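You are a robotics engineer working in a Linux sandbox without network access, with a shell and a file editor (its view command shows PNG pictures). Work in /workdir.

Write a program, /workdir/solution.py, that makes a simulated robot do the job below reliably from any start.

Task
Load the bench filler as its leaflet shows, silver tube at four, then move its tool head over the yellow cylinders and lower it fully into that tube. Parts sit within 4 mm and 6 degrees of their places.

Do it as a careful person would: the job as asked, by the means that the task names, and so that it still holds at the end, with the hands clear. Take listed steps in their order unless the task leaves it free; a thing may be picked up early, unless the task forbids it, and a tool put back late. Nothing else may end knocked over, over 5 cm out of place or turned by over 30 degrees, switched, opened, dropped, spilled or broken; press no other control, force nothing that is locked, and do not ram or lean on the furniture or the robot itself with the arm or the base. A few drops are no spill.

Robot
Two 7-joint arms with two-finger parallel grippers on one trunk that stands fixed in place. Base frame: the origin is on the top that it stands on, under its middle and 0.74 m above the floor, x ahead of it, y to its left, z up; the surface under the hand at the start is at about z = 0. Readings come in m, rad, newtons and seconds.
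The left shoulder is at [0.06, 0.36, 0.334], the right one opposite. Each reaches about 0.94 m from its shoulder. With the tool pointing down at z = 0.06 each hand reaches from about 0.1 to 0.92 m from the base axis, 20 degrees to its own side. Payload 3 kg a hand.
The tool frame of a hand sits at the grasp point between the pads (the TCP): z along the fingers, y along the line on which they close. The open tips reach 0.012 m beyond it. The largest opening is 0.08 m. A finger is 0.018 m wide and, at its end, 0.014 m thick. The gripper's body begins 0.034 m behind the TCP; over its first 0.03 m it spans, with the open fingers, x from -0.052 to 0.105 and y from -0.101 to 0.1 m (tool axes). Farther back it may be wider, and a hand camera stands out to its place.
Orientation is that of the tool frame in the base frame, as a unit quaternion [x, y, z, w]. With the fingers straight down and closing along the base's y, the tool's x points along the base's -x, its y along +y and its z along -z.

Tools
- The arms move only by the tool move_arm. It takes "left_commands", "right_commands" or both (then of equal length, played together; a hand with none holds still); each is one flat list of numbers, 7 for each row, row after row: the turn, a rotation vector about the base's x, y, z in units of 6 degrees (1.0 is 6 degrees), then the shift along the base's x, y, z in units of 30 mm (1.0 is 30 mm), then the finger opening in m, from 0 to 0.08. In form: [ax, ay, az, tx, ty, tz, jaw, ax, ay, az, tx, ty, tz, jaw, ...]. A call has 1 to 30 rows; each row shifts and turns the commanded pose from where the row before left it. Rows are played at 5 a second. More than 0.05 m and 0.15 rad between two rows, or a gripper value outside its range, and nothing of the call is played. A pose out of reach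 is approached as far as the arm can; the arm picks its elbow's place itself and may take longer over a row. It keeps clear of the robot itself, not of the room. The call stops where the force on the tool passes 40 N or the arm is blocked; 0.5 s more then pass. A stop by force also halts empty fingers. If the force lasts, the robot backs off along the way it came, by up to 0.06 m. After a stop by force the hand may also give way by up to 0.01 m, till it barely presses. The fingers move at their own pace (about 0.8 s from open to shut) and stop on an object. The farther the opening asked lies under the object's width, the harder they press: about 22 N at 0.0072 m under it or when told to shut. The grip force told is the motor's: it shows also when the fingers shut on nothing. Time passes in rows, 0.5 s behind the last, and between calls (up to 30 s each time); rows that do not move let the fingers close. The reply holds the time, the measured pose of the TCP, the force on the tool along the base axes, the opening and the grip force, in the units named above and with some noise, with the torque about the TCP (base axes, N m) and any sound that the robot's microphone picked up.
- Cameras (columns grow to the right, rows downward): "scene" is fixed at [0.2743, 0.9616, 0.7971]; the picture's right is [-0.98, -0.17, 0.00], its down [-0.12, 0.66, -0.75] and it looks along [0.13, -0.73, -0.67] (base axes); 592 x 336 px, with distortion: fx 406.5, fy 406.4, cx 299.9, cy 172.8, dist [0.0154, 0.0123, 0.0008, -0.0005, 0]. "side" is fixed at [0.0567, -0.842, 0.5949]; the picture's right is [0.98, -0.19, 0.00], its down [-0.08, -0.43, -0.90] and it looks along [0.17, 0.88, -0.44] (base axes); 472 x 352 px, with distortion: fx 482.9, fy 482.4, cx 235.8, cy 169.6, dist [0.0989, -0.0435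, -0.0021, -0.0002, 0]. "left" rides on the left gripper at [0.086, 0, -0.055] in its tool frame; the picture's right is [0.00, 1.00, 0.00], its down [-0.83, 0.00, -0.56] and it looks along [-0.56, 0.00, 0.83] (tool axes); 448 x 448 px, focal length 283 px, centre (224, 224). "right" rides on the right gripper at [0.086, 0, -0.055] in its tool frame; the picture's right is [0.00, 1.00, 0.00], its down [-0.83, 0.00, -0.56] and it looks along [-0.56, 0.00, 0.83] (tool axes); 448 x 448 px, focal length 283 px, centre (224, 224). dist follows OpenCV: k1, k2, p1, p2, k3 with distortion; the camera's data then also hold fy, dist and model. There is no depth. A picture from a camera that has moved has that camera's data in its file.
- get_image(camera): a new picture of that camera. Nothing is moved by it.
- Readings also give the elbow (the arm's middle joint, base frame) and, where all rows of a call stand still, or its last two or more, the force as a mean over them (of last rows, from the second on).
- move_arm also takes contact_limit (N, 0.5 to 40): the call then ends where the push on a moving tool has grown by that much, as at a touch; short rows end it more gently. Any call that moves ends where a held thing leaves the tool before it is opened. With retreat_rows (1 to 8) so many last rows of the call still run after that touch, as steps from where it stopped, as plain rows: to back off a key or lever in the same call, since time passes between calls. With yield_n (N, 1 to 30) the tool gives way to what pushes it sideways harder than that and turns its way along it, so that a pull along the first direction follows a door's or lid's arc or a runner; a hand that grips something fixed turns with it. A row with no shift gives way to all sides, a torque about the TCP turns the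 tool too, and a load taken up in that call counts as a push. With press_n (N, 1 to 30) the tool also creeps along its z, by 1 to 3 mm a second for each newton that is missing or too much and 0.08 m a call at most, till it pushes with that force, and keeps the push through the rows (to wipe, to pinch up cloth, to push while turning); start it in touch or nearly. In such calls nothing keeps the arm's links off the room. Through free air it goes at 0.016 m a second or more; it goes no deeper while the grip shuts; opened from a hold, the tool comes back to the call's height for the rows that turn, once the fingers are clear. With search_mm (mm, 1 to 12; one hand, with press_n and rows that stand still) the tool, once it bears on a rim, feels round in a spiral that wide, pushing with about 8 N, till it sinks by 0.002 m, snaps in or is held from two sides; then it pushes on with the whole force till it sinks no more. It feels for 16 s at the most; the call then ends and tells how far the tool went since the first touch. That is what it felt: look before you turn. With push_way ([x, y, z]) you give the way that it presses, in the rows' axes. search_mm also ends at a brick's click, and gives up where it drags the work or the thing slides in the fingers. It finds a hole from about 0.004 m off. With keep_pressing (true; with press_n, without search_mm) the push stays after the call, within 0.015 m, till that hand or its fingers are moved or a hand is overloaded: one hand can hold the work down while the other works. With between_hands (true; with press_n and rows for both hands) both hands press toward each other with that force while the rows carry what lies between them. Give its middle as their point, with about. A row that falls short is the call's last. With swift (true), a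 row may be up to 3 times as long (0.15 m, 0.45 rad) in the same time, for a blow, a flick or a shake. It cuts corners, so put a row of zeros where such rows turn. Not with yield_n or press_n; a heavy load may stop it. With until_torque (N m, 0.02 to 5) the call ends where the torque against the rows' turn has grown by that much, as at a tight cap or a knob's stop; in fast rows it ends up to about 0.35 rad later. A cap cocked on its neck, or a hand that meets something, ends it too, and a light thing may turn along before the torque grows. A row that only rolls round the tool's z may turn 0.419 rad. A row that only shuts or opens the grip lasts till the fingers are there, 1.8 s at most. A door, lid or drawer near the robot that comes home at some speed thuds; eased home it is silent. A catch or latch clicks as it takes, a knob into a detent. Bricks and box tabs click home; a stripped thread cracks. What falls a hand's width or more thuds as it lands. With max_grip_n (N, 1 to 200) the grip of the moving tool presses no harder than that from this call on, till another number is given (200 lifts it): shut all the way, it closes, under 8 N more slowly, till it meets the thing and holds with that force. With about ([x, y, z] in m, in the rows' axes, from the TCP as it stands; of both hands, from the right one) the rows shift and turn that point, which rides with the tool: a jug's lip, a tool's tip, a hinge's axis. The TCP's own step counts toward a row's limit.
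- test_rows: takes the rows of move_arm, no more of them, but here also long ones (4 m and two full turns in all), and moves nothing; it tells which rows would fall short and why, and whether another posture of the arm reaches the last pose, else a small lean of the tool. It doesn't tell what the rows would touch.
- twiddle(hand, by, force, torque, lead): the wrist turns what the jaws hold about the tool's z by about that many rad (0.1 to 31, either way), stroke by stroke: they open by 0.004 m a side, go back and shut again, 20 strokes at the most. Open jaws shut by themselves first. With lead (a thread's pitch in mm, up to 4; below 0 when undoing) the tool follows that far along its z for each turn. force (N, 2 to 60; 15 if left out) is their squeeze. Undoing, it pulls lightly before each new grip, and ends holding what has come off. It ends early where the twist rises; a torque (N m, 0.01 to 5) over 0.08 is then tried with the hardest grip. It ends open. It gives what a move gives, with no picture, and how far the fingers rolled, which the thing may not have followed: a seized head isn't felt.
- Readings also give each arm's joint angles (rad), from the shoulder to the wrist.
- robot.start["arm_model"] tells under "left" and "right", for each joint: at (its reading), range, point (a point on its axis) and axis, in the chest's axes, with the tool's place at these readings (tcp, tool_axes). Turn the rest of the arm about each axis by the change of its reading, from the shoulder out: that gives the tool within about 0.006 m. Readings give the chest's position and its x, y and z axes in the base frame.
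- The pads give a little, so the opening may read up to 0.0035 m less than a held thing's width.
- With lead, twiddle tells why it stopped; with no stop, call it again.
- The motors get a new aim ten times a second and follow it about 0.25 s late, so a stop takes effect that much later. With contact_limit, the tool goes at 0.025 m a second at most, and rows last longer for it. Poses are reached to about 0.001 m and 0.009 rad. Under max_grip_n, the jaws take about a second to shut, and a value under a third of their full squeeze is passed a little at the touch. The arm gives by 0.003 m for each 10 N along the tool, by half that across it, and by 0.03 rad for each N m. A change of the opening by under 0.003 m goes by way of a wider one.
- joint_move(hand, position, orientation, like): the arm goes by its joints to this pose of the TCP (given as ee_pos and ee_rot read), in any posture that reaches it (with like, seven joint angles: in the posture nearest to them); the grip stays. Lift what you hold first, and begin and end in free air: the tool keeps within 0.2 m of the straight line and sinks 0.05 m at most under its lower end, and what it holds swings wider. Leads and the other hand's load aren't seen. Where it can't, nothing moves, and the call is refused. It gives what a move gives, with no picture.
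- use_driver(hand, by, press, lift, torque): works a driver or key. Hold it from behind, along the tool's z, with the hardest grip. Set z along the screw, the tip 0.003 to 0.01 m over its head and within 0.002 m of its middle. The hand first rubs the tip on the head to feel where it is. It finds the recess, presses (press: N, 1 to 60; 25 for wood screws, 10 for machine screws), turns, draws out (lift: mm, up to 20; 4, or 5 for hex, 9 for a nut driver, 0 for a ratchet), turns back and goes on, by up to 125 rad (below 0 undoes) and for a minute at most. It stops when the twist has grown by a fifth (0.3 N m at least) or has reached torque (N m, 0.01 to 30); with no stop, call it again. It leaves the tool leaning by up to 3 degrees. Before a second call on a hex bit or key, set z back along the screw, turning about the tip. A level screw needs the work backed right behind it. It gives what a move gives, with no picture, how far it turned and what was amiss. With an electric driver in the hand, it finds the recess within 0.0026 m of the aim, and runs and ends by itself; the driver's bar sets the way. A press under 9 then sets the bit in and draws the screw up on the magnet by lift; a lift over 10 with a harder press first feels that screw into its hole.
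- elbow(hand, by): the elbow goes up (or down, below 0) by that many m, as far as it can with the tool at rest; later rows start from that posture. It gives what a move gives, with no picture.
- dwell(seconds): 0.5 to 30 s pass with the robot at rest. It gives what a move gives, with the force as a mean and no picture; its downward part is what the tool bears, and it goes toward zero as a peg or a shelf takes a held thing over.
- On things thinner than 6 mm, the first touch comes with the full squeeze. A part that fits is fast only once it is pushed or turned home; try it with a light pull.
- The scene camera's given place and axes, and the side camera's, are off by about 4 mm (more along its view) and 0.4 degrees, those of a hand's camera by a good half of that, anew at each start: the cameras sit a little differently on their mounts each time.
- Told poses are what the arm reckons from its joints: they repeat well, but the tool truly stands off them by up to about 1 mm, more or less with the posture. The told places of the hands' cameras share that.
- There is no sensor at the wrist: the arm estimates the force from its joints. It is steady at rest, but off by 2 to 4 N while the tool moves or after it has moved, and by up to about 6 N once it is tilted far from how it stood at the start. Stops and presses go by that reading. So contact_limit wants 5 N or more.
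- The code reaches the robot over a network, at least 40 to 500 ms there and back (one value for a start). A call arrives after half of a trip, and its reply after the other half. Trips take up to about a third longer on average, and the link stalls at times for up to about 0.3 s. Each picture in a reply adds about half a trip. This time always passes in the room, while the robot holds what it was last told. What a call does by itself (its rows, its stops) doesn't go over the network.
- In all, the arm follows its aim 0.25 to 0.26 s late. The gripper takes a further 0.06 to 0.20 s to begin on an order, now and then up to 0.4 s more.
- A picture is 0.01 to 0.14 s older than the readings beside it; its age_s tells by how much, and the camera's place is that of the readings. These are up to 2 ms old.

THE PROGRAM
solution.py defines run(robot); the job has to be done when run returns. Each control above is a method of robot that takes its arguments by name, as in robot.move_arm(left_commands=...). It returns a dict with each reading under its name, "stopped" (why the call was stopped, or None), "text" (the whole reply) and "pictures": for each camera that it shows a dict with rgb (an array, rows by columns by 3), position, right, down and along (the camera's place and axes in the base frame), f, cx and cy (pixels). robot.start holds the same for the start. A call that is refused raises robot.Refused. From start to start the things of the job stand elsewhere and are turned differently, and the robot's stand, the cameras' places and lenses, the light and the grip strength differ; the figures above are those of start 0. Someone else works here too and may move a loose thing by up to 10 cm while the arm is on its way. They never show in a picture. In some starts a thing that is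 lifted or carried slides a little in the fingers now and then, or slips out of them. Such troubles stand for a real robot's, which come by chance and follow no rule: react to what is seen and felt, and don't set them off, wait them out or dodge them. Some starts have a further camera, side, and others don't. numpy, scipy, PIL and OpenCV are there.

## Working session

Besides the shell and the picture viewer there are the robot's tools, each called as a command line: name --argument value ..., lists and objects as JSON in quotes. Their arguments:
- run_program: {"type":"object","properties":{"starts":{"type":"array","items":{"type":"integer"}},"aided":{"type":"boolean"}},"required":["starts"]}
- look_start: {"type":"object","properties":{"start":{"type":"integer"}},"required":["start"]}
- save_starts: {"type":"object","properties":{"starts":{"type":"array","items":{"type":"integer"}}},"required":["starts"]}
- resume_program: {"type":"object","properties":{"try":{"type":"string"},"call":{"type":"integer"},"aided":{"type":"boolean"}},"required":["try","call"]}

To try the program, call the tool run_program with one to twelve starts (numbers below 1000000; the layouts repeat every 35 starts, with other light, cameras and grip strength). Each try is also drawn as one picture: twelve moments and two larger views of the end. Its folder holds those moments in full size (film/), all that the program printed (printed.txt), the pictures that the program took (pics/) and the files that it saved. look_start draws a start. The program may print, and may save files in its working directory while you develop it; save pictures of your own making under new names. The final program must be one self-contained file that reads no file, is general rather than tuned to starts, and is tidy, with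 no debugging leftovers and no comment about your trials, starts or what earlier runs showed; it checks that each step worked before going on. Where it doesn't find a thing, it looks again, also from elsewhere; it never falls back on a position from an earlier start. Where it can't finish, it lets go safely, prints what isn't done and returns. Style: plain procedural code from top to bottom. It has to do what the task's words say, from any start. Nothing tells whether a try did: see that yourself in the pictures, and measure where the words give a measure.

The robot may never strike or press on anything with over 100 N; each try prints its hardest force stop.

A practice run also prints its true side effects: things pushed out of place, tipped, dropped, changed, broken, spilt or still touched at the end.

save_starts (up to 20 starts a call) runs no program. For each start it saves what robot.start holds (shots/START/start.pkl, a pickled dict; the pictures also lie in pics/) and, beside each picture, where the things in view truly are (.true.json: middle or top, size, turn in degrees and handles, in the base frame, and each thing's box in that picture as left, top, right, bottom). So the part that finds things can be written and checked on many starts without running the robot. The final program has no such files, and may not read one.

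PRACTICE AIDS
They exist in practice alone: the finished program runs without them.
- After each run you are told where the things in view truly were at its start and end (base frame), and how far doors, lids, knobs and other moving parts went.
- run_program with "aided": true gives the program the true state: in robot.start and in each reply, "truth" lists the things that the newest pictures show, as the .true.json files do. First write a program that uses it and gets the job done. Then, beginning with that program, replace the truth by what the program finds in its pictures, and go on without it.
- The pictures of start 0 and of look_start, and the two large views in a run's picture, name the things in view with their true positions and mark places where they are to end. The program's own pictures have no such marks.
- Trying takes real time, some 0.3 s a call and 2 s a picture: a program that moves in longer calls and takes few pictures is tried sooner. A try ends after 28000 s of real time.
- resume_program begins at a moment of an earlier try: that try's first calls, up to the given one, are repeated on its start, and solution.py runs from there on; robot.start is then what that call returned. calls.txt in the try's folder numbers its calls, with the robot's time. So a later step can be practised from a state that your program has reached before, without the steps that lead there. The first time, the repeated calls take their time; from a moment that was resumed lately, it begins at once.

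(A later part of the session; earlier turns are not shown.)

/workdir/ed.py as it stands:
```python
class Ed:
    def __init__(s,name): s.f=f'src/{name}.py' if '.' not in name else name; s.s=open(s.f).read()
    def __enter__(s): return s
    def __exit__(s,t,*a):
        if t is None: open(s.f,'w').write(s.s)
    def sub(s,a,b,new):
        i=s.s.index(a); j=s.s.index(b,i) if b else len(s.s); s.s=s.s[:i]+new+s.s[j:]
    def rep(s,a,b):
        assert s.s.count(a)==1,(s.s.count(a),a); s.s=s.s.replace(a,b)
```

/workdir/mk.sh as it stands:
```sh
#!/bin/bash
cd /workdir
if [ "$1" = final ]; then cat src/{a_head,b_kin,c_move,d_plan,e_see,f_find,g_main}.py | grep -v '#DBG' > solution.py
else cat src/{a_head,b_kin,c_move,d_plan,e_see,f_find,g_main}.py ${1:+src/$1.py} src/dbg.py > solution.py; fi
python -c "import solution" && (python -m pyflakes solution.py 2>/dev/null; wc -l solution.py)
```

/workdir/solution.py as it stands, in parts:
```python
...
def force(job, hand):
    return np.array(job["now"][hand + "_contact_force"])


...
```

```bash
cd /workdir && cat src/a_head.py src/c_move.py
```

```text
"""Load the bench filler as its leaflet shows, then lower its head into the silver tube.

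The leaflet's order: five yellow holders into the nests, a tube into each holder (the silver
one at four), the carriage to four, the head down. Lengths are in m, angles in rad unless
they are named degrees, and a pose is a 4 x 4 matrix in the base frame.
"""
import functools
import heapq
import itertools

import cv2
import numpy as np
from scipy import ndimage
from scipy.linalg import block_diag
from scipy.optimize import least_squares
from scipy.spatial.transform import Rotation

# The filler, in a frame on the table under nest 3: x toward the rail, y toward nest 1.
PITCH = 0.076
NEST_Y = {n: (3 - n) * PITCH for n in range(1, 6)}
PLATE_TOP, NEST_FLOOR, NEST_RIM = 0.006, 0.016, 0.022
LABEL_X, LABEL_Z = -0.044, 0.0163
LABELS = np.array([(LABEL_X, y, LABEL_Z) for y in NEST_Y.values()])
CARRIAGE_HOME, CARRIAGE_ASIDE = 0.255, 0.038
KNOB_X, KNOB_Z, KNOB_TOP, KNOB_RADIUS = 0.054, 0.308, 0.321, 0.014
HANDLE_X, HANDLE_Z, HANDLE_TOP, HEAD_STROKE = -0.039, 0.21, 0.2195, 0.04
RACK_X, RACK_Y, RACK_PITCH, RACK_FLOOR, RACK_TOP = -0.005, 0.375, 0.058, 0.005, 0.036
SILVER_NEST = 4
LEAFLET_X, LEAFLET_Y = 0.15, -0.15
CARD_WIDTH, CARD_LENGTH, CARD_LEAN = 0.42, 0.3, 0.51

# The parts, in a frame at the middle of the foot with z up the axis.
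HOLDER_HEIGHT, HOLDER_RADIUS, BORE_RADIUS, BORE_FLOOR = 0.07, 0.0225, 0.014, 0.012
FLANGE_HALF, FLANGE_HEIGHT = 0.028, 0.0095
TUBE_HEIGHT, TUBE_RADIUS, NECK_RADIUS = 0.115, 0.013, 0.0109

# The robot faces a wall. Its left arm is the mirror image of the right one.
WALL_X = 0.705
HANDS = ("left", "right")
OTHER = {"left": "right", "right": "left"}
PARKED = np.array([-0.7, -0.35, 0.0, 1.9, 0.0, 1.59, 0.0])
UPPER_ARM = np.array([0.0825, 0.0, 0.316])
FOREARM = np.array([-0.0825, 0.0, 0.384])
WRIST = np.array([-0.088, 0.0, 0.207])
MIRROR = {"left": np.array([1.0, -1.0, 1.0]), "right": np.ones(3)}
DOWN = np.diag([-1.0, 1.0, -1.0])
UP = np.array([0.0, 0.0, 1.0])
OPEN = 0.08
CAMERA = np.array([[0, -0.827, -0.5622, 0.086], [1, 0, 0, 0], [0, -0.5622, 0.827, -0.055],
                   [0, 0, 0, 1]])


# ---------------------------------------------------------------- geometry

def turn(axis, angle):
    """Rotation matrices about the axis 0, 1 or 2, for one angle or an array of them."""
    angle = np.asarray(angle, float)
    i, j = (axis + 1) % 3, (axis + 2) % 3
    rot = np.zeros(angle.shape + (3, 3))
    rot[..., axis, axis] = 1
    rot[..., i, i] = rot[..., j, j] = np.cos(angle)
    rot[..., j, i] = np.sin(angle)
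    rot[..., i, j] = -rot[..., j, i]
    return rot


def frame(origin=(0, 0, 0), rot=np.eye(3)):
    pose = np.eye(4)
    pose[:3, :3], pose[:3, 3] = rot, origin
    return pose


def inverse(pose):
    return frame(-pose[:3, :3].T @ pose[:3, 3], pose[:3, :3].T)


def shifted(pose, by):
    return frame(pose[:3, 3] + by, pose[:3, :3])


def nudged(pose, step):
    """The pose after a shift and a turn, six numbers in its own axes."""
    return pose @ frame(step[:3], Rotation.from_rotvec(step[3:]).as_matrix())


def apply(pose, points):
    return np.asarray(points, float) @ pose[:3, :3].T + pose[:3, 3]


def difference(a, b):
    """The shift and the rotation vector, in base axes, that lead from pose a to pose b."""
    return b[:3, 3] - a[:3, 3], Rotation.from_matrix(b[:3, :3] @ a[:3, :3].T).as_rotvec()


def length(v):
    return np.sqrt(np.sum(np.square(v), axis=-1))


def unit(v):
    return v / np.maximum(length(v), 1e-12)[..., None]


def pointing(yaw_degrees, lean_degrees=0.0):
    """Tool axes: fingers down, the hand leaning to its camera's side, then turned about z."""
    return turn(2, np.radians(yaw_degrees)) @ turn(1, -np.radians(lean_degrees)) @ DOWN


def tilt(pose):
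    return np.arccos(np.clip(pose[2, 2], -1, 1))


def upright(pose, height):
    """The pose stood straight at a height, with its place and heading kept."""
    return frame((*pose[:2, 3], height), turn(2, np.arctan2(pose[1, 0], pose[0, 0])))


# ---------------------------------------------------------------- moving

def joints(job, hand):
    return np.array(job["now"][hand + "_joint angles"])


def tool(job, hand):
    now = job["now"]
    return frame(now[hand + "_ee_pos"], Rotation.from_quat(now[hand + "_ee_rot"]).as_matrix())


def opening(job, hand):
    return job["now"][hand + "_gripper_width"]


def force(job, hand):
    return np.array(job["now"][hand + "_contact_force"])


def play(job, hand, rows, **options):
    """Plays rows of (turn, shift) at the hand's set opening; returns why they were stopped."""
    rows = [[*np.degrees(w) / 6, *np.asarray(s) / 0.03, job["jaw"][hand]] for w, s in rows]
    for first in range(0, len(rows), 30):
        flat = np.ravel(rows[first:first + 30]).tolist()
        job["now"] = job["robot"].move_arm(**{hand + "_commands": flat}, **options)
        if job["now"]["stopped"]:
            break
    return job["now"]["stopped"]


def still(count):
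    return [(np.zeros(3), np.zeros(3))] * count


def straight(job, hand, goal, speed=0.1, **options):
    """Moves the tool on a straight line; returns why it was stopped, or None."""
    shift, swing = difference(job["aim"][hand], goal)
    count = int(max(length(shift) * 5 / speed, length(swing) / 0.08)) + 1
    stopped = play(job, hand, [(swing / count, shift / count)] * count, **options)
    short = length(difference(tool(job, hand), goal)[0]) > 0.008
    job["aim"][hand] = tool(job, hand) if stopped or short else goal
    return stopped


def above(job, hand, q, jaw, least, most):
    """The posture straight above q, as far between two heights as there is room, or None.

    The more the joints turn on the way, the less sure is the forearm's place.
    """
    pose, solids = tool_at(job, hand, q), obstacles(job, hand)
    track = follow(job, hand, q, [shifted(pose, UP * least * s) for s in (0, 0.33, 0.67, 1)])
    if track is None or forearm_gap(job, hand, track) < 0.004 + 0.04 * np.abs(track[-1] - q).max():
        return None
    wanted = min(clearance(job, hand, track[-1], solids, jaw)[0], 0.015) - 0.001
    for height in np.linspace(least, most, int((most - least) / 0.02) + 2)[1:]:
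        higher = follow(job, hand, track[-1], [shifted(pose, UP * height)])
        if higher is None or clearance(job, hand, higher, solids, jaw)[0] < wanted:
            break
        track = higher
    return track[-1]


def rise(job, hand, least, most=0.0):
    """Lifts the tool straight up: to a least height if it can, to another if there is ample room."""
    aim, q, jaw = job["aim"][hand], joints(job, hand), opening(job, hand)
    least, most = np.maximum([least, max(least, most)], aim[2, 3]) - aim[2, 3]
    fixed = scenery({**job, "parts": []})
    while least > 0 and (clearance(job, hand, q, fixed, jaw, sweep=UP * least)[0]
                         < min(clearance(job, hand, q, fixed, jaw)[0], 0) - 0.002):
        log("RISE CUT")  #DBG
        least -= 0.01
    top = above(job, hand, q, jaw, least, most)
    if top is not None:
        least = (tool_at(job, hand, top) - tool_at(job, hand, q))[2, 3]
    if least > 0.002:
        straight(job, hand, shifted(aim, UP * least))


def set_jaw(job, hand, width):
    if job["jaw"][hand] != width:
        job["jaw"][hand] = width
        play(job, hand, still(2))


def leg_is_free(job, hand, a, b, solids, load, margin=0.018):
    """Whether the straight way in the joints keeps its distance; less is asked near tight ends."""
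    if room_to_bend(np.linspace(a, b, 9)).min() < min(room_to_bend(a), room_to_bend(b), 0) - 0.01:
        return False
    jaw = max(job["jaw"][hand], opening(job, hand))
    centres, radii = arm_balls(job, hand, np.linspace(a, b, 7), jaw, load)
    way = length(np.diff(centres, axis=0)).sum(axis=0).max()
    for count in (7, int(way / 0.012) + 3):
        t = np.linspace(0, 1, count)
        if count != 7:
            centres, radii = arm_balls(job, hand, a + t[:, None] * (b - a), jaw, load)
        gap = gaps(centres, radii, solids)
        ends, away = gap[[0, -1], None], way * np.array([t, 1 - t])
        wanted = np.minimum(np.maximum(ends, 0) + 0.06 * away, ends + 0.3 * away).min(axis=0)
        if np.any(gap < np.minimum(wanted - 0.003, margin)):
            return False
    return True


def detours(job, hand, start, goal, scatter):
    """Postures above and round the way between two postures, and some drawn back from the table."""
    random, first = job["random"], tool_at(job, hand, start)
    shift, swing = difference(first, tool_at(job, hand, goal))
    offsets = [(t, UP * height, np.zeros(3)) for t in (0, 0.5, 1) for height in (0.03, 0.07, 0.13, 0.2)]
    offsets += [(np.clip(random.uniform(-0.2, 1.2), 0, 1),
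                 scatter * random.normal([0, 0, 0.03], [0.07, 0.05, 0.03]),
                 scatter * random.normal(0, [0.1, 0.1, 0.3])) for _ in range(200)]
    stops = np.linspace(start, goal, 5)
    stops[:, 0] += stops[:, 2]
    stops[:, 1:6] = (-0.5, 0, 2.0, 0, 1.64)
    for t, aside, twist in offsets:
        q = start + t * (goal - start)
        rot = Rotation.from_rotvec(t * swing).as_matrix() @ first[:3, :3]
        if length(difference(frame(rot=rot), tool_at(job, hand, q))[1]) > 0.8:
            rot = tool_at(job, hand, q)[:3, :3]
        pose = frame(first[:3, 3] + t * shift + aside, Rotation.from_rotvec(twist).as_matrix() @ rot)
        track = follow(job, hand, q, [pose])
        if track is not None:
            stops = np.vstack([stops, track])
    return stops


def search(job, hand, stops, solids, load):
    """A short free chain of postures from the first stop to the second, or None."""
    half = length((links((stops[:, None] + stops) / 2)[0][6] - links(stops)[0][6]) * [1, 1, 2])
    cost = 0.2 + 0.1 * length(stops[:, None] - stops) + half + half.T
    before, queue = {}, [(0.0, 0.0, 0, 0)]
    while queue and 1 not in before:
        _, spent, i, j = heapq.heappop(queue)
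        if j in before or j and not leg_is_free(job, hand, stops[i], stops[j], solids, load):
            continue
        before[j] = i
        nearest = np.argsort(cost[j])
        for k in {1, *nearest[:20], *nearest[20:80:3]} - set(before):
            heapq.heappush(queue, (spent + cost[j, k] + 1.2 * cost[k, 1], spent + cost[j, k], j, k))
    if 1 not in before:
        return None
    chain, way = [1], []
    while chain[0] != 0:
        chain.insert(0, before[chain[0]])
    while len(chain) > 1:
        skip = next(k for k in range(len(chain) - 1, 0, -1) if k == 1 or (
            cost[chain[0], chain[k]] < cost[chain[:k], chain[1:k + 1]].sum()
            and leg_is_free(job, hand, stops[chain[0]], stops[chain[k]], solids, load)))
        chain = chain[skip:]
        way.append(stops[chain[0]])
    return way


def wander(job, hand, q, solids, load):
    """Postures that short random moves lead to from a cramped one, the roomier the likelier."""
    found = [q]
    for _ in range(150):
        q = min(job["random"].choice(found, 4), key=lambda q: strain(job, q) - 8 * links(q)[0][6][2])
        step = np.clip(q + job["random"].normal(0, 0.15, 7), *(job["range"] + [0.04, -0.04]).T)
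        if (np.isfinite(strain(job, step)) and leg_is_free(job, hand, q, step, solids, load)
                and clearance(job, hand, step, solids, opening(job, hand), load)[0] > 0.008):
            found.append(step)
    return found[1:]


def route(job, hand, goal, solids, load):
    """Postures to pass through on a free way to the goal posture, or None."""
    stops = [joints(job, hand), goal]
    path = links(np.linspace(*stops, 3))[0][6]
    direct = load is None or length(path[1] - (path[0] + path[2]) / 2) < 0.05
    if direct and leg_is_free(job, hand, *stops, solids, load):
        return [goal]
    for scatter in (1, 2, 4):
        more = detours(job, hand, stops[0], goal, scatter)
        gap = clearance(job, hand, more, solids, opening(job, hand), load)
        stops += list(more[np.isfinite(strain(job, more)) & (gap > 0.012)])
        for end in stops[:2] * (scatter > 1):
            stops += wander(job, hand, end, solids, load)
        way = search(job, hand, np.array(stops), solids, load)
        if way is not None:
            return way
    return None


def swing_to(job, hand, q, splits=4):
    """Moves an arm by its joints, in shorter legs where one sags or is refused."""
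    path = links(np.linspace(joints(job, hand), q, 9))[0][6]
    sags = (path[:, 2].min() < path[[0, -1], 2].min() - 0.03
            or length(path - np.linspace(path[0], path[-1], 9)).max() > 0.15)
    if not sags:
        aim = tool_at(job, hand, q)
        try:
            job["now"] = job["robot"].joint_move(
                hand=hand, position=aim[:3, 3].tolist(), like=q.tolist(),
                orientation=Rotation.from_matrix(aim[:3, :3]).as_quat().tolist())
            log(" jm", hand, aim[:3, 3], "qerr %.3f" % np.abs(joints(job, hand) - q).max(), joints(job, hand).round(3).tolist())  #DBG
            there = not job["now"]["stopped"] and length(difference(tool(job, hand), aim)[0]) < 0.008
            job["aim"][hand] = aim if there else tool(job, hand)
            return there
        except job["robot"].Refused:
            log(" refused", hand, joints(job, hand).round(2).tolist(), q.round(2).tolist())  #DBG
            pass
    return (splits > 0 and swing_to(job, hand, (joints(job, hand) + q) / 2, splits - 1)
            and swing_to(job, hand, q, splits - 1))


def travel(job, hand, goal, load=None):
    """Takes an arm to a posture, over any loose part if it can; returns whether it got there."""
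    centres, radii = arm_balls(job, hand, np.array([joints(job, hand), goal]), OPEN, load)
    floor = layer(min(TUBE_HEIGHT, np.min(centres[..., 2] - radii) - 0.025))
    solids = obstacles(job, hand) + arm_solids(job, OTHER[hand]) + [floor]
    stops = route(job, hand, goal, solids, load)
    if stops is None: log("no route", hand, joints(job, hand), goal)  #DBG
    there = stops is not None and all(swing_to(job, hand, q) for q in stops)
    if not there and (load is None or opening(job, hand) > 0.01):
        job["trouble"].append((hand, goal))
    return there


def park(job, hand):
    return np.abs(joints(job, hand) - PARKED).max() < 0.3 or travel(job, hand, PARKED)


def bring(job, hand, goal, jaw):
    """Parks the other arm and takes an empty hand to a posture; returns whether it got there."""
    park(job, OTHER[hand])
    job["busy"] = hand
    set_jaw(job, hand, jaw)
    return travel(job, hand, goal)
```

```bash
cd /workdir && sed -n 1,290p src/g_main.py
```

```text
# ---------------------------------------------------------------- looking round

# Views that together show the table round the filler from several sides: x and y in the
# filler's frame, the reach, and the hand's yaw and lean in degrees.
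LOOKOUTS = ((-0.3, -0.3, 0.38, 90, -25), (0, -0.3, 0.38, 90, 0), (0, 0, 0.42, 0, -10),
            (-0.15, -0.1, 0.5, 180, 0), (0, 0.1, 0.5, 135, -25), (0.1, 0.25, 0.38, 135, 0),
            (0.1, 0.25, 0.38, -135, 0), (0, 0.25, 0.5, -90, 0), (-0.15, 0.4, 0.38, -90, 0),
            (-0.3, 0.25, 0.5, -45, 0), (0, 0.36, 0.42, 0, -25))
PATCH = block(both(0.06), both(0.06), [0.03])


def look(job, points, reach, yaws, leans, hands=HANDS):
    """A picture of points from the easiest of the given sides that shows them, or None."""
    points = np.atleast_2d(points)
    sight = apply(CAMERA, reach * unit(np.array([0, -0.1, 1])))
    poses = [frame(points.mean(axis=0), pointing(yaw, lean)) @ frame(-sight)
             for yaw in yaws for lean in leans]
    unseen = np.array([hidden((pose @ CAMERA)[:3, 3], points, finger_solids(pose, OPEN)
                              + scenery({**job, "parts": []}, FLOORS)).mean() for pose in poses])
    for _ in range(3):
        options = []
        for hand in hands:
            index, q, cost = stances(job, hand, poses, obstacles(job, hand) + [layer(0.125)], OPEN)
            cost += 6 * unseen[index] + 0.3 * length(q - joints(job, hand)) + (hand != job["busy"])
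            options += [(price, hand, posture) for price, posture in zip(cost, q)]
        if not options:
            break
        _, hand, q = min(options, key=lambda option: option[0])
        if bring(job, hand, q, job["jaw"][hand]):
            set_jaw(job, hand, OPEN)
            log("look", hand, points.mean(axis=0), reach)  #DBG
            return shoot(job, hand)
    log("NO VIEW", points.mean(axis=0), reach, yaws, leans)  #DBG
    return None


def facing(job, yaws):
    """Yaws that are given from the filler's front, as yaws in the base frame."""
    return np.degrees(np.arctan2(job["filler"][1, 0], job["filler"][0, 0])) + np.array(yaws)


def find_filler(job):
    """Finds the filler, then fixes its pose and the cameras' mounts from views all round it."""
    for x, y in itertools.product((0.33, 0.45), (0.25, 0.1, 0.4, -0.05, -0.25)):
        view = look(job, (x, y, 0), 0.55, (0, -20, 20), [-25])
        job["filler"] = view and spot_filler(view)
        if job["filler"] is not None:
            break
    else:
        return False
    job["filler"] = upright(job["filler"], 0.0)
    sightings = []
    for hand, side in (("left", -1), ("right", 1)):
        for reach, yaws, leans in ((0.25, [0], (-10, -20)), (0.42, (60, 45), [-25]),
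                                   (0.26, (90, 80), (-25, -20)), (0.27, (180, 165, 150), (-30, -25))):
            view = look(job, apply(job["filler"], LABELS), reach, facing(job, side * np.array(yaws)),
                        leans, [hand])
            note(tag="cal")  #DBG
            seen = view and spot_filler(view)
            if seen is not None and length(np.concatenate(difference(seen, job["filler"]))) < 0.05:
                sightings.append((view, seen))
    if len(sightings) < 3:
        return False
    job["mount"], job["filler"] = fit_mounts(sightings)
    find_leaflet(job)
    return True


def find_leaflet(job):
    """Measures where the leaflet stands; while that is unknown, the arms give it a wide berth."""
    for yaws in ((180, 160, -160), (90, -90)):
        view = look(job, apply(job["filler"], (LEAFLET_X - 0.04, LEAFLET_Y, 0)), 0.52, facing(job, yaws), [-25])
        note(tag="leaflet")  #DBG
        job["leaflet"] = view and spot_leaflet(job, view)
        if job["leaflet"] is not None:
            break


def look_at_nests(job, kind):
    row = [middle_of(kind, seat(job["filler"], kind, nest)) for nest in NEST_Y]
    return look(job, row, 0.32, facing(job, (0, -10, 10)), (0, -10))


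def holder_views(job):
    """Pictures of the places where missing holders may be, the likeliest first."""
    if job["last seen"] is not None:
        yield look(job, job["last seen"] * [1, 1, 0] + PATCH, 0.33, facing(job, range(-90, 91, 30)), (0, -10))
        yield look_at_nests(job, "holder")
    for yaws, leans in (((0, -30, 30, -60, 60), [-25]), ((-90, 90, -120, 120, 180), (-25, -10))):
        for x, y in ((-0.08, -0.25), (-0.12, -0.02), (0, -0.45), (-0.05, 0.25), (0.15, 0.25),
                     (0.08, 0), (-0.25, -0.3), (-0.3, -0.05), (-0.15, 0.4)):
            yield look(job, apply(job["filler"], PATCH + (x, y, 0)), 0.42, facing(job, yaws), leans)


def seek_holders(job):
    """Looks round until all holders are known or no view is left."""
    for view in filter(None, holder_views(job)):
        note(tag="seek holder")  #DBG
        review(job, view, loose(job, "holder"))
        find_holders(job, view)
        if len(parts_of(job, "holder")) >= len(NEST_Y):
            break


def tube_views(job):
    """Sets of pictures from the lookouts: from the few that best show the last known place, then all.

    The first round's pictures are kept, since a tube that is lost later stands out against them.
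    """
    def remoteness(view):
        patch = (job["filler"][:3, 3] if job["last seen"] is None else job["last seen"] * [1, 1, 0]) + PATCH
        shown = visible(view, patch, in_front(job, [view], patch))
        return -np.sum(shown / length(patch - view["pose"][:3, 3]))

    if not job["lookouts"]:
        for x, y, reach, yaw, lean in LOOKOUTS:
            view = look(job, apply(job["filler"], (x, y, 0.03)), reach, facing(job, [yaw]), [lean])
            note(tag="ref")  #DBG
            job["lookouts"] += filter(None, [view])
        yield [compared(view, view) for view in job["lookouts"]]
    views, lookouts = [], sorted(job["lookouts"], key=remoteness)
    for some in (lookouts[:5], lookouts[5:]):
        for before in sorted(some, key=lambda view: (view["hand"] != job["busy"], view["joints"][6])):
            if bring(job, before["hand"], before["joints"], OPEN):
                views.append(compared(shoot(job, before["hand"]), before))
                note(tag="new"); log("look")  #DBG
        yield views


def seek_tubes(job):
    """Finds anew all tubes that aren't known to stand in the rack or in a holder."""
    settled = [part for part in job["parts"] if part["kind"] == "holder" or part["state"] == "seated"]
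    for views in filter(None, tube_views(job)):
        job["parts"] = list(settled)
        keep(job, views)  #DBG
        if find_tubes(job, views):
            break


# ---------------------------------------------------------------- loading

BARE_SPOTS = ((-0.13, -0.2), (-0.02, -0.3), (-0.13, -0.08), (-0.13, -0.32), (-0.02, -0.4),
              (0.22, 0.34))


def is_holding(job, hand, kind):
    return job["jaw"][hand] == 0 and abs(opening(job, hand) - WIDTH[kind]) < 0.0035


def withdraw(job, hand, kind, pose):
    rise(job, hand, pose[2, 3] + LEAST_RISE[kind], pose[2, 3] + RISE[kind])


def take(job, plan):
    """Looks at a part from close by and grips it; returns whether it is in the hand."""
    hand, part = plan["hand"], plan["part"]
    kind, expected = part["kind"], part["pose"]
    if not bring(job, hand, plan["hover"], PICK_JAW[kind]):
        return False
    straight(job, hand, shifted(plan["pose"], UP * LEAST_RISE[kind]), 0.025, contact_limit=8)
    view = shoot(job, hand)
    note(tag="hover " + kind)  #DBG
    review(job, view, loose(job, kind) if kind == "holder" else [part])
    if kind == "holder":
        find_holders(job, view)
    if part_at(job, kind, expected) is not part or seated_at(job, part):
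        return False
    found = aligned(kind, part["pose"], expected)
    pose = found @ inverse(expected) @ plan["pose"]
    shift, swing = difference(plan["pose"], pose)
    log("  adjust", (1000 * shift).round(1), np.degrees(swing).round(1))  #DBG
    if length(shift) > 0.012 or length(swing) > 0.15:
        return False
    if not is_free(job, hand, pose, PICK_JAW[kind], [part["name"]]):
        log("NOT FREE", joints(job, hand))  #DBG
        job["trouble"].append((hand, joints(job, hand)))
        return False
    if straight(job, hand, pose, 0.025, contact_limit=8):
        straight(job, hand, pose, 0.01, contact_limit=8)
    if length(difference(tool(job, hand), pose)[0]) < 0.004:
        set_jaw(job, hand, 0)
    if not is_holding(job, hand, kind):
        log("NOT GRIPPED", opening(job, hand), difference(tool(job, hand), pose)[0])  #DBG
        job["trouble"].append((hand, joints(job, hand)))
        forget(job, part)
        return False
    part.update(grip=inverse(tool(job, hand)) @ found, views=[])
    return True


def measure(job, hand, part, target):
    """Sees how the held part sits in the hand; returns the target as the same picture shows it."""
    kind, view = part["kind"], shoot(job, hand)
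    note(tag="held " + kind)  #DBG
    if not is_holding(job, hand, kind):
        return target
    tcp = tool(job, hand)
    pose = fit_held(job, view, kind, tcp @ part["grip"], tcp)
    part["grip"] = inverse(tcp) @ pose
    held = part_solids({"kind": kind, "pose": pose})
    shape, pose, without = "tray", job["filler"], ["tray", "strip"]
    if kind == "tube":
        shape, pose = "sunk holder", target @ frame(-UP * BORE_FLOOR)
        without = [holder["name"] for holder in parts_of(job, "holder")
                   if holder is part_at(job, "holder", pose)]
    if not without or floor_at(job, target[:3, 3]) < NEST_RIM:
        return target
    seen, share = fit([view], shape, pose, [5e-4, 5e-4, 5e-5, 1e-5, 1e-5, 0.001],
                      scenery(job, without) + held, (5, 3, 3), inverse(pose) @ target)
    log("  target share %.2f" % share, (1000 * (seen @ inverse(pose) @ target - target)[:3, 3]).round(1), (seen @ inverse(pose) @ target)[:3, 3])  #DBG
    return seen @ inverse(pose) @ target if share > 0.7 else target


def line_up(job, hand, part, target):
    """Brings the held part square over the target; returns the tool pose that seats it, or None."""
    kind, seen = part["kind"], None
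    for _ in range(8):
        if not is_holding(job, hand, kind):
            break
        now, grip = tool(job, hand), part["grip"]
        goal = aligned(kind, target if seen is None else seen, now @ grip) @ inverse(grip)
        entry = shifted(goal, UP * ENTRY[kind])
        shift, swing = difference(now, entry)
        if length(shift[:2]) < 0.04 and length(swing) < 0.4 and is_free(job, hand, goal, PUT_JAW[kind]):
            if seen is not None:
                if shift[2] < -0.01:
                    straight(job, hand, shifted(entry, -UP * shift[2]), 0.05)
                if is_holding(job, hand, kind):
                    straight(job, hand, entry, 0.07)
                if length(shift) < 0.003 and length(swing) < 0.03 and is_holding(job, hand, kind):
                    return goal
        else:
            options = plan_put(job, hand, part, target)
            if not options:
                break
            log("put plan cost %.2f" % options[0][0], options[0][3].round(2))  #DBG
            if seen is not None:
                withdraw(job, hand, kind, goal)
            if not travel(job, hand, options[0][3], part_balls(kind, part["grip"])):
                continue
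        seen = measure(job, hand, part, target)
    return None


def put(job, hand, part, target):
    """Lowers the held part on to the target; returns whether it went all the way down."""
    kind = part["kind"]
    for attempt in range(4):
        goal = line_up(job, hand, part, target)
        if goal is None:
            break
        goal = shifted(goal, UP * 0.005 * (tilt(target) > 1))
        log("  before", (1000 * difference(goal, tool(job, hand))[0]).round(1), np.degrees(difference(goal, tool(job, hand))[1]).round(2))  #DBG
        straight(job, hand, shifted(goal, -UP * 0.002), 0.02, contact_limit=6)
        if attempt and is_holding(job, hand, kind) and (tool(job, hand) - goal)[2, 3] > HOME[kind]:
            play(job, hand, still(2), press_n=8, search_mm=4, push_way=[0, 0, -1])
            job["aim"][hand] = tool(job, hand)
        log("  down", (1000 * difference(goal, tool(job, hand))[0]).round(1), force(job, hand))  #DBG
        if not is_holding(job, hand, kind):
            break
        off = (tool(job, hand) - goal)[:3, 3]
        if off[2] < HOME[kind] and length(off[:2]) < 0.01:
            return True
        rise(job, hand, goal[2, 3] + ENTRY[kind])
    return False


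def has_room(job, part, target):
    others = [solid for other in loose(job, part["kind"]) if other is not part
              for solid in part_solids(other)]
    body = part_balls(part["kind"], target)
    return all(np.all(distance(solid, body[:, :3] + UP * up) > body[:, 3])
               for solid in others for up in (0, 0.05))


def spare_places(job, part):
    """Free places where a part can be set down, to be gripped anew."""
    spots = sorted([job["filler"] @ frame((x, y, 0)) for x, y in BARE_SPOTS],
                   key=lambda spot: length((spot - part["pose"])[:3, 3]))
    places = [spot @ frame(rot=turn(2, heading))
              for spot in spots for heading in ((0, 0.8) if part["kind"] == "holder" else [0])]
    places += [spot @ frame(rot=turn(2, heading)) @ LYING[part["kind"]]
               for spot in spots[:3] for heading in np.radians(range(0, 360, 60))]
    return [place for place in places if has_room(job, part, place)]


def carry(job, plan):
    """Takes a part to its target, or else to a spare place, and looks at what came of it."""
    hand, part, kind = plan["hand"], plan["part"], plan["part"]["kind"]
    log("CARRY", kind, part["name"], hand, "cost %.2f" % plan["cost"], plan["pose"][:3, 3], plan["pose"][:3, 2].round(2), "to", plan["target"][:3, 3], plan["hover"].round(2))  #DBG
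```

```bash
cd /workdir && sed -n 291,552p src/g_main.py; cat src/dbg.py
```

```text
    if not take(job, plan):
        set_jaw(job, hand, PICK_JAW[kind])
        withdraw(job, hand, kind, plan["pose"])
        return
    forget(job, part)
    withdraw(job, hand, kind, plan["pose"])
    for q in plan_bypass(job, hand, part, plan["target"]):
        if not is_holding(job, hand, kind) or not swing_to(job, hand, q):
            break
    for target in [plan["target"]] + spare_places(job, part):
        if put(job, hand, part, target):
            part["pose"] = target
            part["state"] = "lying" if tilt(target) > 1 else "standing"
            job["parts"].append(part)
            job["last seen"], job["disproved"] = None, []
            break
        if not is_holding(job, hand, kind):
            log("LOST", kind, tool(job, hand)[:3, 3], opening(job, hand))  #DBG
            job["last seen"] = tool(job, hand)[:3, 3]
            break
    else:
        straight(job, hand, shifted(tool(job, hand), -UP * tool(job, hand)[2, 3]), 0.02, contact_limit=6)
    set_jaw(job, hand, PUT_JAW[kind])
    withdraw(job, hand, kind, target @ frame(UP * GRIP_HEIGHT[kind]))
    view = shoot(job, hand)
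    note(tag="left " + kind)  #DBG
    review(job, view, [part] * is_known(job, part))
    if len(parts_of(job, "holder")) < len(NEST_Y):
        find_holders(job, view)


def push(job, plan):
    """Pushes a part a short way with the shut fingers; it then has to be found anew."""
    hand, pose, part = plan["hand"], plan["pose"], plan["part"]
    log("PUSH", part["kind"], hand, "cost %.2f" % plan["cost"], pose[:3, 3], pose[:3, 2].round(2), plan["way"], plan["hover"].round(2))  #DBG
    expected = middle_of(part["kind"], part["pose"])
    if not bring(job, hand, plan["hover"], 0):
        return
    review(job, shoot(job, hand), [part])
    note(tag="push")  #DBG
    if not is_known(job, part) or length(middle_of(part["kind"], part["pose"]) - expected) > 0.008:
        return
    for goal in (pose, shifted(pose, plan["way"])):
        straight(job, hand, goal, 0.02, contact_limit=8)
        if length(difference(tool(job, hand), goal)[0]) > 0.005:
            job["trouble"].append((hand, joints(job, hand)))
            break
    straight(job, hand, shifted(pose, UP * (tool(job, hand) - pose)[2, 3]), 0.05)
    rise(job, hand, pose[2, 3] + 0.06)
    part["pose"] = shifted(part["pose"], plan["way"])
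    forget(job, part)


def plan_regrip(job, part):
    """The easiest way to set a part down where it can be gripped for its nest, or None."""
    kind, plans = part["kind"], []
    nests = sorted(set(unfilled(job, kind)) & set(nests_for(part)))
    if nests and plan_pick(job, part, part["pose"]):
        for place in spare_places(job, part):
            plan = plan_pick(job, part, place)
            then = plan and plan_pick({**job, "carriage": CARRIAGE_HOME}, {**part, "pose": place},
                                      seat(job["filler"], kind, nests[-1]))
            if then:
                plans.append({**plan, "cost": (plan["cost"] + then["cost"]) / 2})
            if plans and cheapest(plans)["cost"] < 2 + len(plans) / 2:
                break
    return cheapest(plans)


def plan_seating(job, parts):
    """The easiest way to take one of the parts to a nest, the farthest free one if it can be."""
    kind, plans = parts[0]["kind"], []
    for nest, part in itertools.product(unfilled(job, kind)[::1 if kind == "holder" else -1], parts):
        target = seat(job["filler"], kind, nest)
        if nest in nests_for(part) and has_room(job, part, target):
            plans += filter(None, [plan_pick(job, part, target)])
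        if plans and cheapest(plans)["cost"] < 2 + len(plans):
            break
    return cheapest(plans)


def plan_slide(job, place, cost, planner, subject):
    """A slide of the carriage to a place, if its way is free and the planner then has a plan."""
    if abs(job["carriage"] - place) < 0.01:
        return None
    swept = [filler_solids({**job, "carriage": y})[name] for y in np.linspace(job["carriage"], place, 12)
             for name in ("slide", "column", "nozzle")]
    for body in (part_balls(part["kind"], part["pose"]) for part in job["parts"]):
        if any(np.any(distance(solid, body[:, :3]) < body[:, 3]) for solid in swept):
            return None
    plan = planner({**job, "carriage": place}, subject)
    return plan and {"carriage": place, "cost": plan["cost"] + cost}


def moves(job, kind):
    """Plans in the order of their urgency: first for parts astray or in the way on the filler."""
    def urgency(part):
        return part["state"] == "seated", -floor_at(job, middle_of(kind, part["pose"]))

    near = (job["filler"] if kind == "holder" else rack_slots(job)[0])[:3, 3]
    parts = sorted(loose(job, kind), key=lambda part: (urgency(part), length(part["pose"][:3, 3] - near)))
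    for _, group in itertools.groupby(parts, urgency):
        group = list(group)
        yield plan_slide(job, CARRIAGE_HOME, 0.5, plan_seating, group)
        yield plan_seating(job, group)
        for part in group:
            yield plan_regrip(job, part)
            yield plan_slide(job, CARRIAGE_ASIDE, 0.5, plan_regrip, part)
            yield cheapest([plan_push(job, part), plan_slide(job, CARRIAGE_ASIDE, 3, plan_push, part)])


def next_move(job, kind):
    """The first easy plan, else the least hard one, else None."""
    hard = []
    for plan in filter(None, moves(job, kind)):
        if plan["cost"] < HARD:
            return plan
        hard.append(plan)
    if not hard:
        job["dead ends"] += [middle_of(kind, part["pose"]) for part in loose(job, kind)]
    return cheapest(hard or [plan_push(job, part) for part in loose(job, kind)])


def load(job, kind, seek):
    """Fills all nests with parts of a kind; returns whether a last look shows them seated."""
    stuck, known = 0, len(NEST_Y)
    for _ in range(45):
        if not unfilled(job, kind):
            view = look_at_nests(job, kind)
            note(tag="row " + kind)  #DBG
            if view:
                review(job, view, parts_of(job, kind))
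            if not unfilled(job, kind):
                return True
        if stuck or len(parts_of(job, kind)) < known:
            seek(job)
            known, job["last seen"] = len(parts_of(job, kind)), None
        plan = next_move(job, kind)
        if plan and "carriage" in plan:
            slide_carriage(job, plan["carriage"])
        elif plan and "way" in plan:
            push(job, plan)
        elif plan:
            carry(job, plan)
        stuck = 0 if plan else stuck + 1
        if stuck == 2:
            job["disproved"] = []
        if stuck > 2:
            break
    return False


def load_holders(job):
    return load(job, "holder", seek_holders)


def load_tubes(job):
    return load(job, "tube", seek_tubes)


# ---------------------------------------------------------------- working the head

def look_at_head(job):
    """Updates the carriage's place and the head's depth; returns whether the head was seen."""
    for y, reach, yaws in ((job["carriage"], 0.24, (0, -10, 10)), (job["carriage"], 0.3, (-25, 25)),
                           (0.15, 0.33, (0, -20, 20)), (-0.05, 0.33, (0, -20, 20))):
        view = look(job, apply(job["filler"], (HANDLE_X, y, HANDLE_TOP + 0.002 - job["lowered"])),
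                    reach, facing(job, yaws), (15, 25))
        note(tag="head")  #DBG
        if view and spot_head(job, view):
            return True
    return False


def slide_carriage(job, place=NEST_Y[SILVER_NEST]):
    """Slides the carriage by its knob to a place on the rail; returns whether it is seen there."""
    for _ in range(4):
        if not look_at_head(job):
            break
        way = job["filler"][:3, 1] * (place - job["carriage"])
        if length(way) < 0.0025:
            return True
        if job["lowered"] > 0.015:
            break
        poses = [job["filler"] @ frame((KNOB_X, job["carriage"], KNOB_Z), pointing(yaw))
                 for yaw in (0, 180)]
        options = [(cost, hand, pose, hover) for arm in HANDS
                   for cost, hand, pose, hover in plan_hovers(job, arm, poses, 0.06, 0.05, 0.05, ["knob"])
                   if follow(job, hand, hover, [shifted(pose, way * s / 8) for s in range(9)])
                   is not None]
        if not options:
            break
        _, hand, pose, hover = min(options, key=lambda option: option[0])
        if bring(job, hand, hover, 0.06) and not straight(job, hand, pose, 0.025, contact_limit=10):
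            set_jaw(job, hand, 0)
            log("knob", opening(job, hand), force(job, hand))  #DBG
            if abs(opening(job, hand) - 2 * KNOB_RADIUS) < 0.006:
                straight(job, hand, shifted(pose, way), 0.08)
                job["carriage"] += (tool(job, hand) - pose)[:3, 3] @ job["filler"][:3, 1]
                log("slid", job["carriage"], force(job, hand))  #DBG
            set_jaw(job, hand, 0.06)
        rise(job, hand, pose[2, 3] + 0.06)
    return False


def lower_head(job):
    """Presses the head down by its handle; returns whether it is felt and seen at its stop."""
    for _ in range(3):
        top = (HANDLE_X - 0.015, job["carriage"], HANDLE_TOP - job["lowered"])
        poses = [job["filler"] @ frame(top, pointing(yaw, lean)) @ frame((0, 0, -0.014))
                 for yaw in SPINS for lean in (-35, -25, -15, 0, 15, 25, 35)]
        options = [option for hand in HANDS
                   for option in plan_hovers(job, hand, poses, 0, 0.03, 0.03, ["handle"])]
        if not options:
            break
        _, hand, pose, hover = min(options, key=lambda option: option[0])
        if not bring(job, hand, hover, 0):
            continue
        bottom = shifted(pose, -UP * (HEAD_STROKE - job["lowered"]))
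        felt = (straight(job, hand, shifted(bottom, UP * 0.005), 0.02, contact_limit=15)
                or straight(job, hand, shifted(bottom, -UP * 0.012), 0.003, contact_limit=12))
        log("pressed", (1000 * difference(bottom, tool(job, hand))[0]).round(1), force(job, hand))  #DBG
        job["lowered"] = min(HEAD_STROKE, HEAD_STROKE + (bottom - tool(job, hand))[2, 3])
        rise(job, hand, pose[2, 3] + 0.03)
        if look_at_head(job) and felt and job["lowered"] > HEAD_STROKE - 0.003:
            return True
    return False


# ---------------------------------------------------------------- the job

STEPS = (("finding the filler", find_filler),
         ("setting the yellow holders into the nests", load_holders),
         ("setting the tubes into the holders", load_tubes),
         ("sliding the head to four", slide_carriage),
         ("lowering the head into the silver tube", lower_head))


def run(robot):
    start = robot.start
    job = {"robot": robot, "now": start, "random": np.random.default_rng(0),
           "shoulder": {hand: np.add(start["arm_model"][hand]["point"][0], start["chest position"])
                        for hand in HANDS},
           "range": np.array(start["arm_model"]["left"]["range"]),
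           "jaw": dict.fromkeys(HANDS, OPEN), "mount": dict.fromkeys(HANDS, np.eye(4)),
           "trouble": [], "busy": "left",
           "filler": None, "leaflet": None, "carriage": CARRIAGE_HOME, "lowered": 0.0,
           "parts": [], "names": itertools.count(), "last seen": None, "disproved": [],
           "dead ends": [], "lookouts": []}
    job["aim"] = {hand: tool(job, hand) for hand in HANDS}
    for hand in HANDS:
        rise(job, hand, KNOB_TOP + 0.08)
    for done, (_, step) in enumerate(STEPS):
        log("STEP", _)  #DBG
        if not step(job):
            print("Not done:", "; ".join(name for name, _ in STEPS[done:]))
            break
    else:
        print("Done: the filler is loaded and its head is down in the silver tube.")
    for hand in HANDS:
        park(job, hand)
        set_jaw(job, hand, OPEN)


# ---- development wrapper
import pickle, time, traceback
np.set_printoptions(precision=4, suppress=True, linewidth=200)
_LOG = []
_PICS = []
_STATE = {"n": 0, "clock": 0}
def log(*a):
    _LOG.append("[%d %.0f p%d] " % (_STATE["n"], _STATE["clock"], len(_PICS) - 1) + " ".join(str(x) for x in a))
def note(**kw):
    _PICS[-1].setdefault("notes", []).append(kw)
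_KEPT = []
def _light(job):
    return {**{k: v for k, v in job.items() if k not in ("robot", "now", "names", "lookouts")}, "parts": [{**p, "views": []} for p in job["parts"]], "now": {k: v for k, v in job["now"].items() if k not in ("pictures", "truth")}}
def keep(job, views):
    _KEPT.append((pickle.dumps(_light(job)), len(_PICS), len(views)))
def against(kind, pose):
    T = _PICS[-1].get("truth")
    if not T: return "at %s tilt %.0f" % (middle_of(kind, pose), np.degrees(tilt(pose)))
    T = [t for t in (T["things"] if isinstance(T, dict) else T) if ("tube" if kind == "tube" else "yellow cyl") in t["name"]]
    if not T: return "NO TRUTH"
    c = middle_of(kind, pose); t = min(T, key=lambda t: length(c - t["centre"]))
    ye = (np.degrees(np.arctan2(pose[1, 0], pose[0, 0])) - t["yaw"] + 45) % 90 - 45 if kind == "holder" and t["tilt"] < 20 else 0
    return "true %s err %s tilt %.1f/%s yaw %.1f" % (t["centre"], (1000 * (c - t["centre"])).round(1), np.degrees(tilt(pose)), t["tilt"], ye)
class _Proxy:
    def __init__(self, robot):
        self._r = robot; self.start = robot.start; self.Refused = robot.Refused; self.last = robot.start
    def __getattr__(self, name):
        def f(**kw):
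            try:
                r = getattr(self._r, name)(**kw)
            except self.Refused as e:
                log("REFUSED", name, e); raise
            _STATE["n"] += 1
            if _STATE["n"] > 1000 or time.process_time() - _STATE["t"] > 900: raise RuntimeError("dev budget")
            if "clock" in r:
                self.last = r; _STATE["clock"] = r["clock"]
                extra = [l for l in r["text"].split("\n") if not l.startswith(("clock", "left_", "right_", "chest", "head pan", "stops so far", "left joints", "right joints"))]
                if extra or r["stopped"]: log("TEXT", name, r["stopped"], extra)
            for c, p in r["pictures"].items():
                _PICS.append(dict(cam=c, pic=p, truth=r.get("truth"), n=_STATE["n"], now={k: v for k, v in self.last.items() if k not in ("pictures", "text", "truth")}))
            return r
        return f
_run = run
def run(robot):
    t = _STATE["t"] = time.process_time()
    try:
        _run(_Proxy(robot))
    except Exception:
        log(traceback.format_exc()); print(traceback.format_exc()[-600:])
    log("cpu %.0f" % (time.process_time() - t))
    open("log.txt", "w").write("\n".join(_LOG) + "\n")
    pickle.dump(_PICS, open("P.pkl", "wb")); pickle.dump(_KEPT, open("K.pkl", "wb"))
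```

```bash
cd /workdir && python - <<'E'
from ed import Ed
with Ed('c_move') as e:
    e.rep('''def force(job, hand):
    return np.array(job["now"][hand + "_contact_force"])


''','')
with Ed('dbg') as e:
    e.rep('def note(**kw):','''def force(job, hand):
    return np.array(job["now"][hand + "_contact_force"])
def note(**kw):''')
E
./mk.sh final; cat > unused.py <<'E'
import ast,re,sys,collections
src=open('solution.py').read(); t=ast.parse(src)
loads=collections.Counter(n.id for n in ast.walk(t) if isinstance(n,ast.Name) and isinstance(n.ctx,ast.Load))
top=set()
for n in t.body:
    if isinstance(n,ast.FunctionDef): top.add(n.name)
    elif isinstance(n,ast.Assign):
        for x in n.targets:
            for y in ast.walk(x):
                if isinstance(y,ast.Name): top.add(y.id)
    elif isinstance(n,(ast.Import,ast.ImportFrom)):
        for a in n.names: top.add((a.asname or a.name).split('.')[0])
print('unused top', [n for n in top if not loads[n]])
import builtins
for f in ast.walk(t):
    if isinstance(f,ast.FunctionDef):
        st={n.id for n in ast.walk(f) if isinstance(n,ast.Name) and isinstance(n.ctx,ast.Store)}|{a.arg for n in ast.walk(f) if isinstance(n,ast.arguments) for a in n.args+n.kwonlyargs+[x for x in (n.vararg,n.kwarg) if x]}|{n.name for n in ast.walk(f) if isinstance(n,ast.FunctionDef) and n is not f}
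        ld={n.id for n in ast.walk(f) if isinstance(n,ast.Name) and isinstance(n.ctx,ast.Load)}
        u=[n for n in st-ld if n!='_']
        if u: print(f.name,'unused',u)
        if f in t.body:
            und=[n for n in ld-st-top if not hasattr(builtins,n)]
            if und: print(f.name,'undefined',und)
print('long',[(i+1,len(l)) for i,l in enumerate(src.split('\n')) if len(l)>110])
E
python unused.py; grep -n "#" solution.py | head -80; grep -n "print\|open(" solution.py
```

```text
2201 solution.py
unused top ['BORE_RADIUS', 'run']
long [(1430, 112), (1544, 111), (1598, 115), (1669, 111), (1746, 112)]
18:# The filler, in a frame on the table under nest 3: x toward the rail, y toward nest 1.
32:# The parts, in a frame at the middle of the foot with z up the axis.
37:# The robot faces a wall. Its left arm is the mirror image of the right one.
53:# ---------------------------------------------------------------- geometry
117:# ---------------------------------------------------------------- kinematics
209:# ---------------------------------------------------------------- room to move
425:# ---------------------------------------------------------------- moving
648:# ---------------------------------------------------------------- choosing grips
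665:# Degrees between the fingers and a lying part; at the blind ones the camera looks along it.
668:# Where the foot of a carried tube can pass the head: x in the filler's frame, and height.
934:# ---------------------------------------------------------------- pictures
1010:# ---------------------------------------------------------------- fitting shapes to edges
1041:# A shape lists channels, each with the convex pieces that together stand out in it. Where two
1042:# outlines run close together, the first one counts.
1241:# ---------------------------------------------------------------- finding the parts
1253:# For each way that a part may rest: how far it may be off a guess, and its score's handicap.
1259:# For a held part: its shape, how far it may be off, and by how much equal fits may differ.
1265:# The room that a tube takes in a picture, with its nearest shadow.
1678:# ---------------------------------------------------------------- looking round
1680:# Views that together show the table round the filler from several sides: x and y in the
1681:# filler's frame, the reach, and the hand's yaw and lean in degrees.
1809:# ---------------------------------------------------------------- loading
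2105:# ---------------------------------------------------------------- working the head
2170:# ---------------------------------------------------------------- the job
812:def way_to_open(job, part, points):
918:    far = way_to_open(job, part, middle_of(part["kind"], part["pose"]) + shifts)
2195:            print("Not done:", "; ".join(name for name, _ in STEPS[done:]))
2198:        print("Done: the filler is loaded and its head is down in the silver tube.")
```

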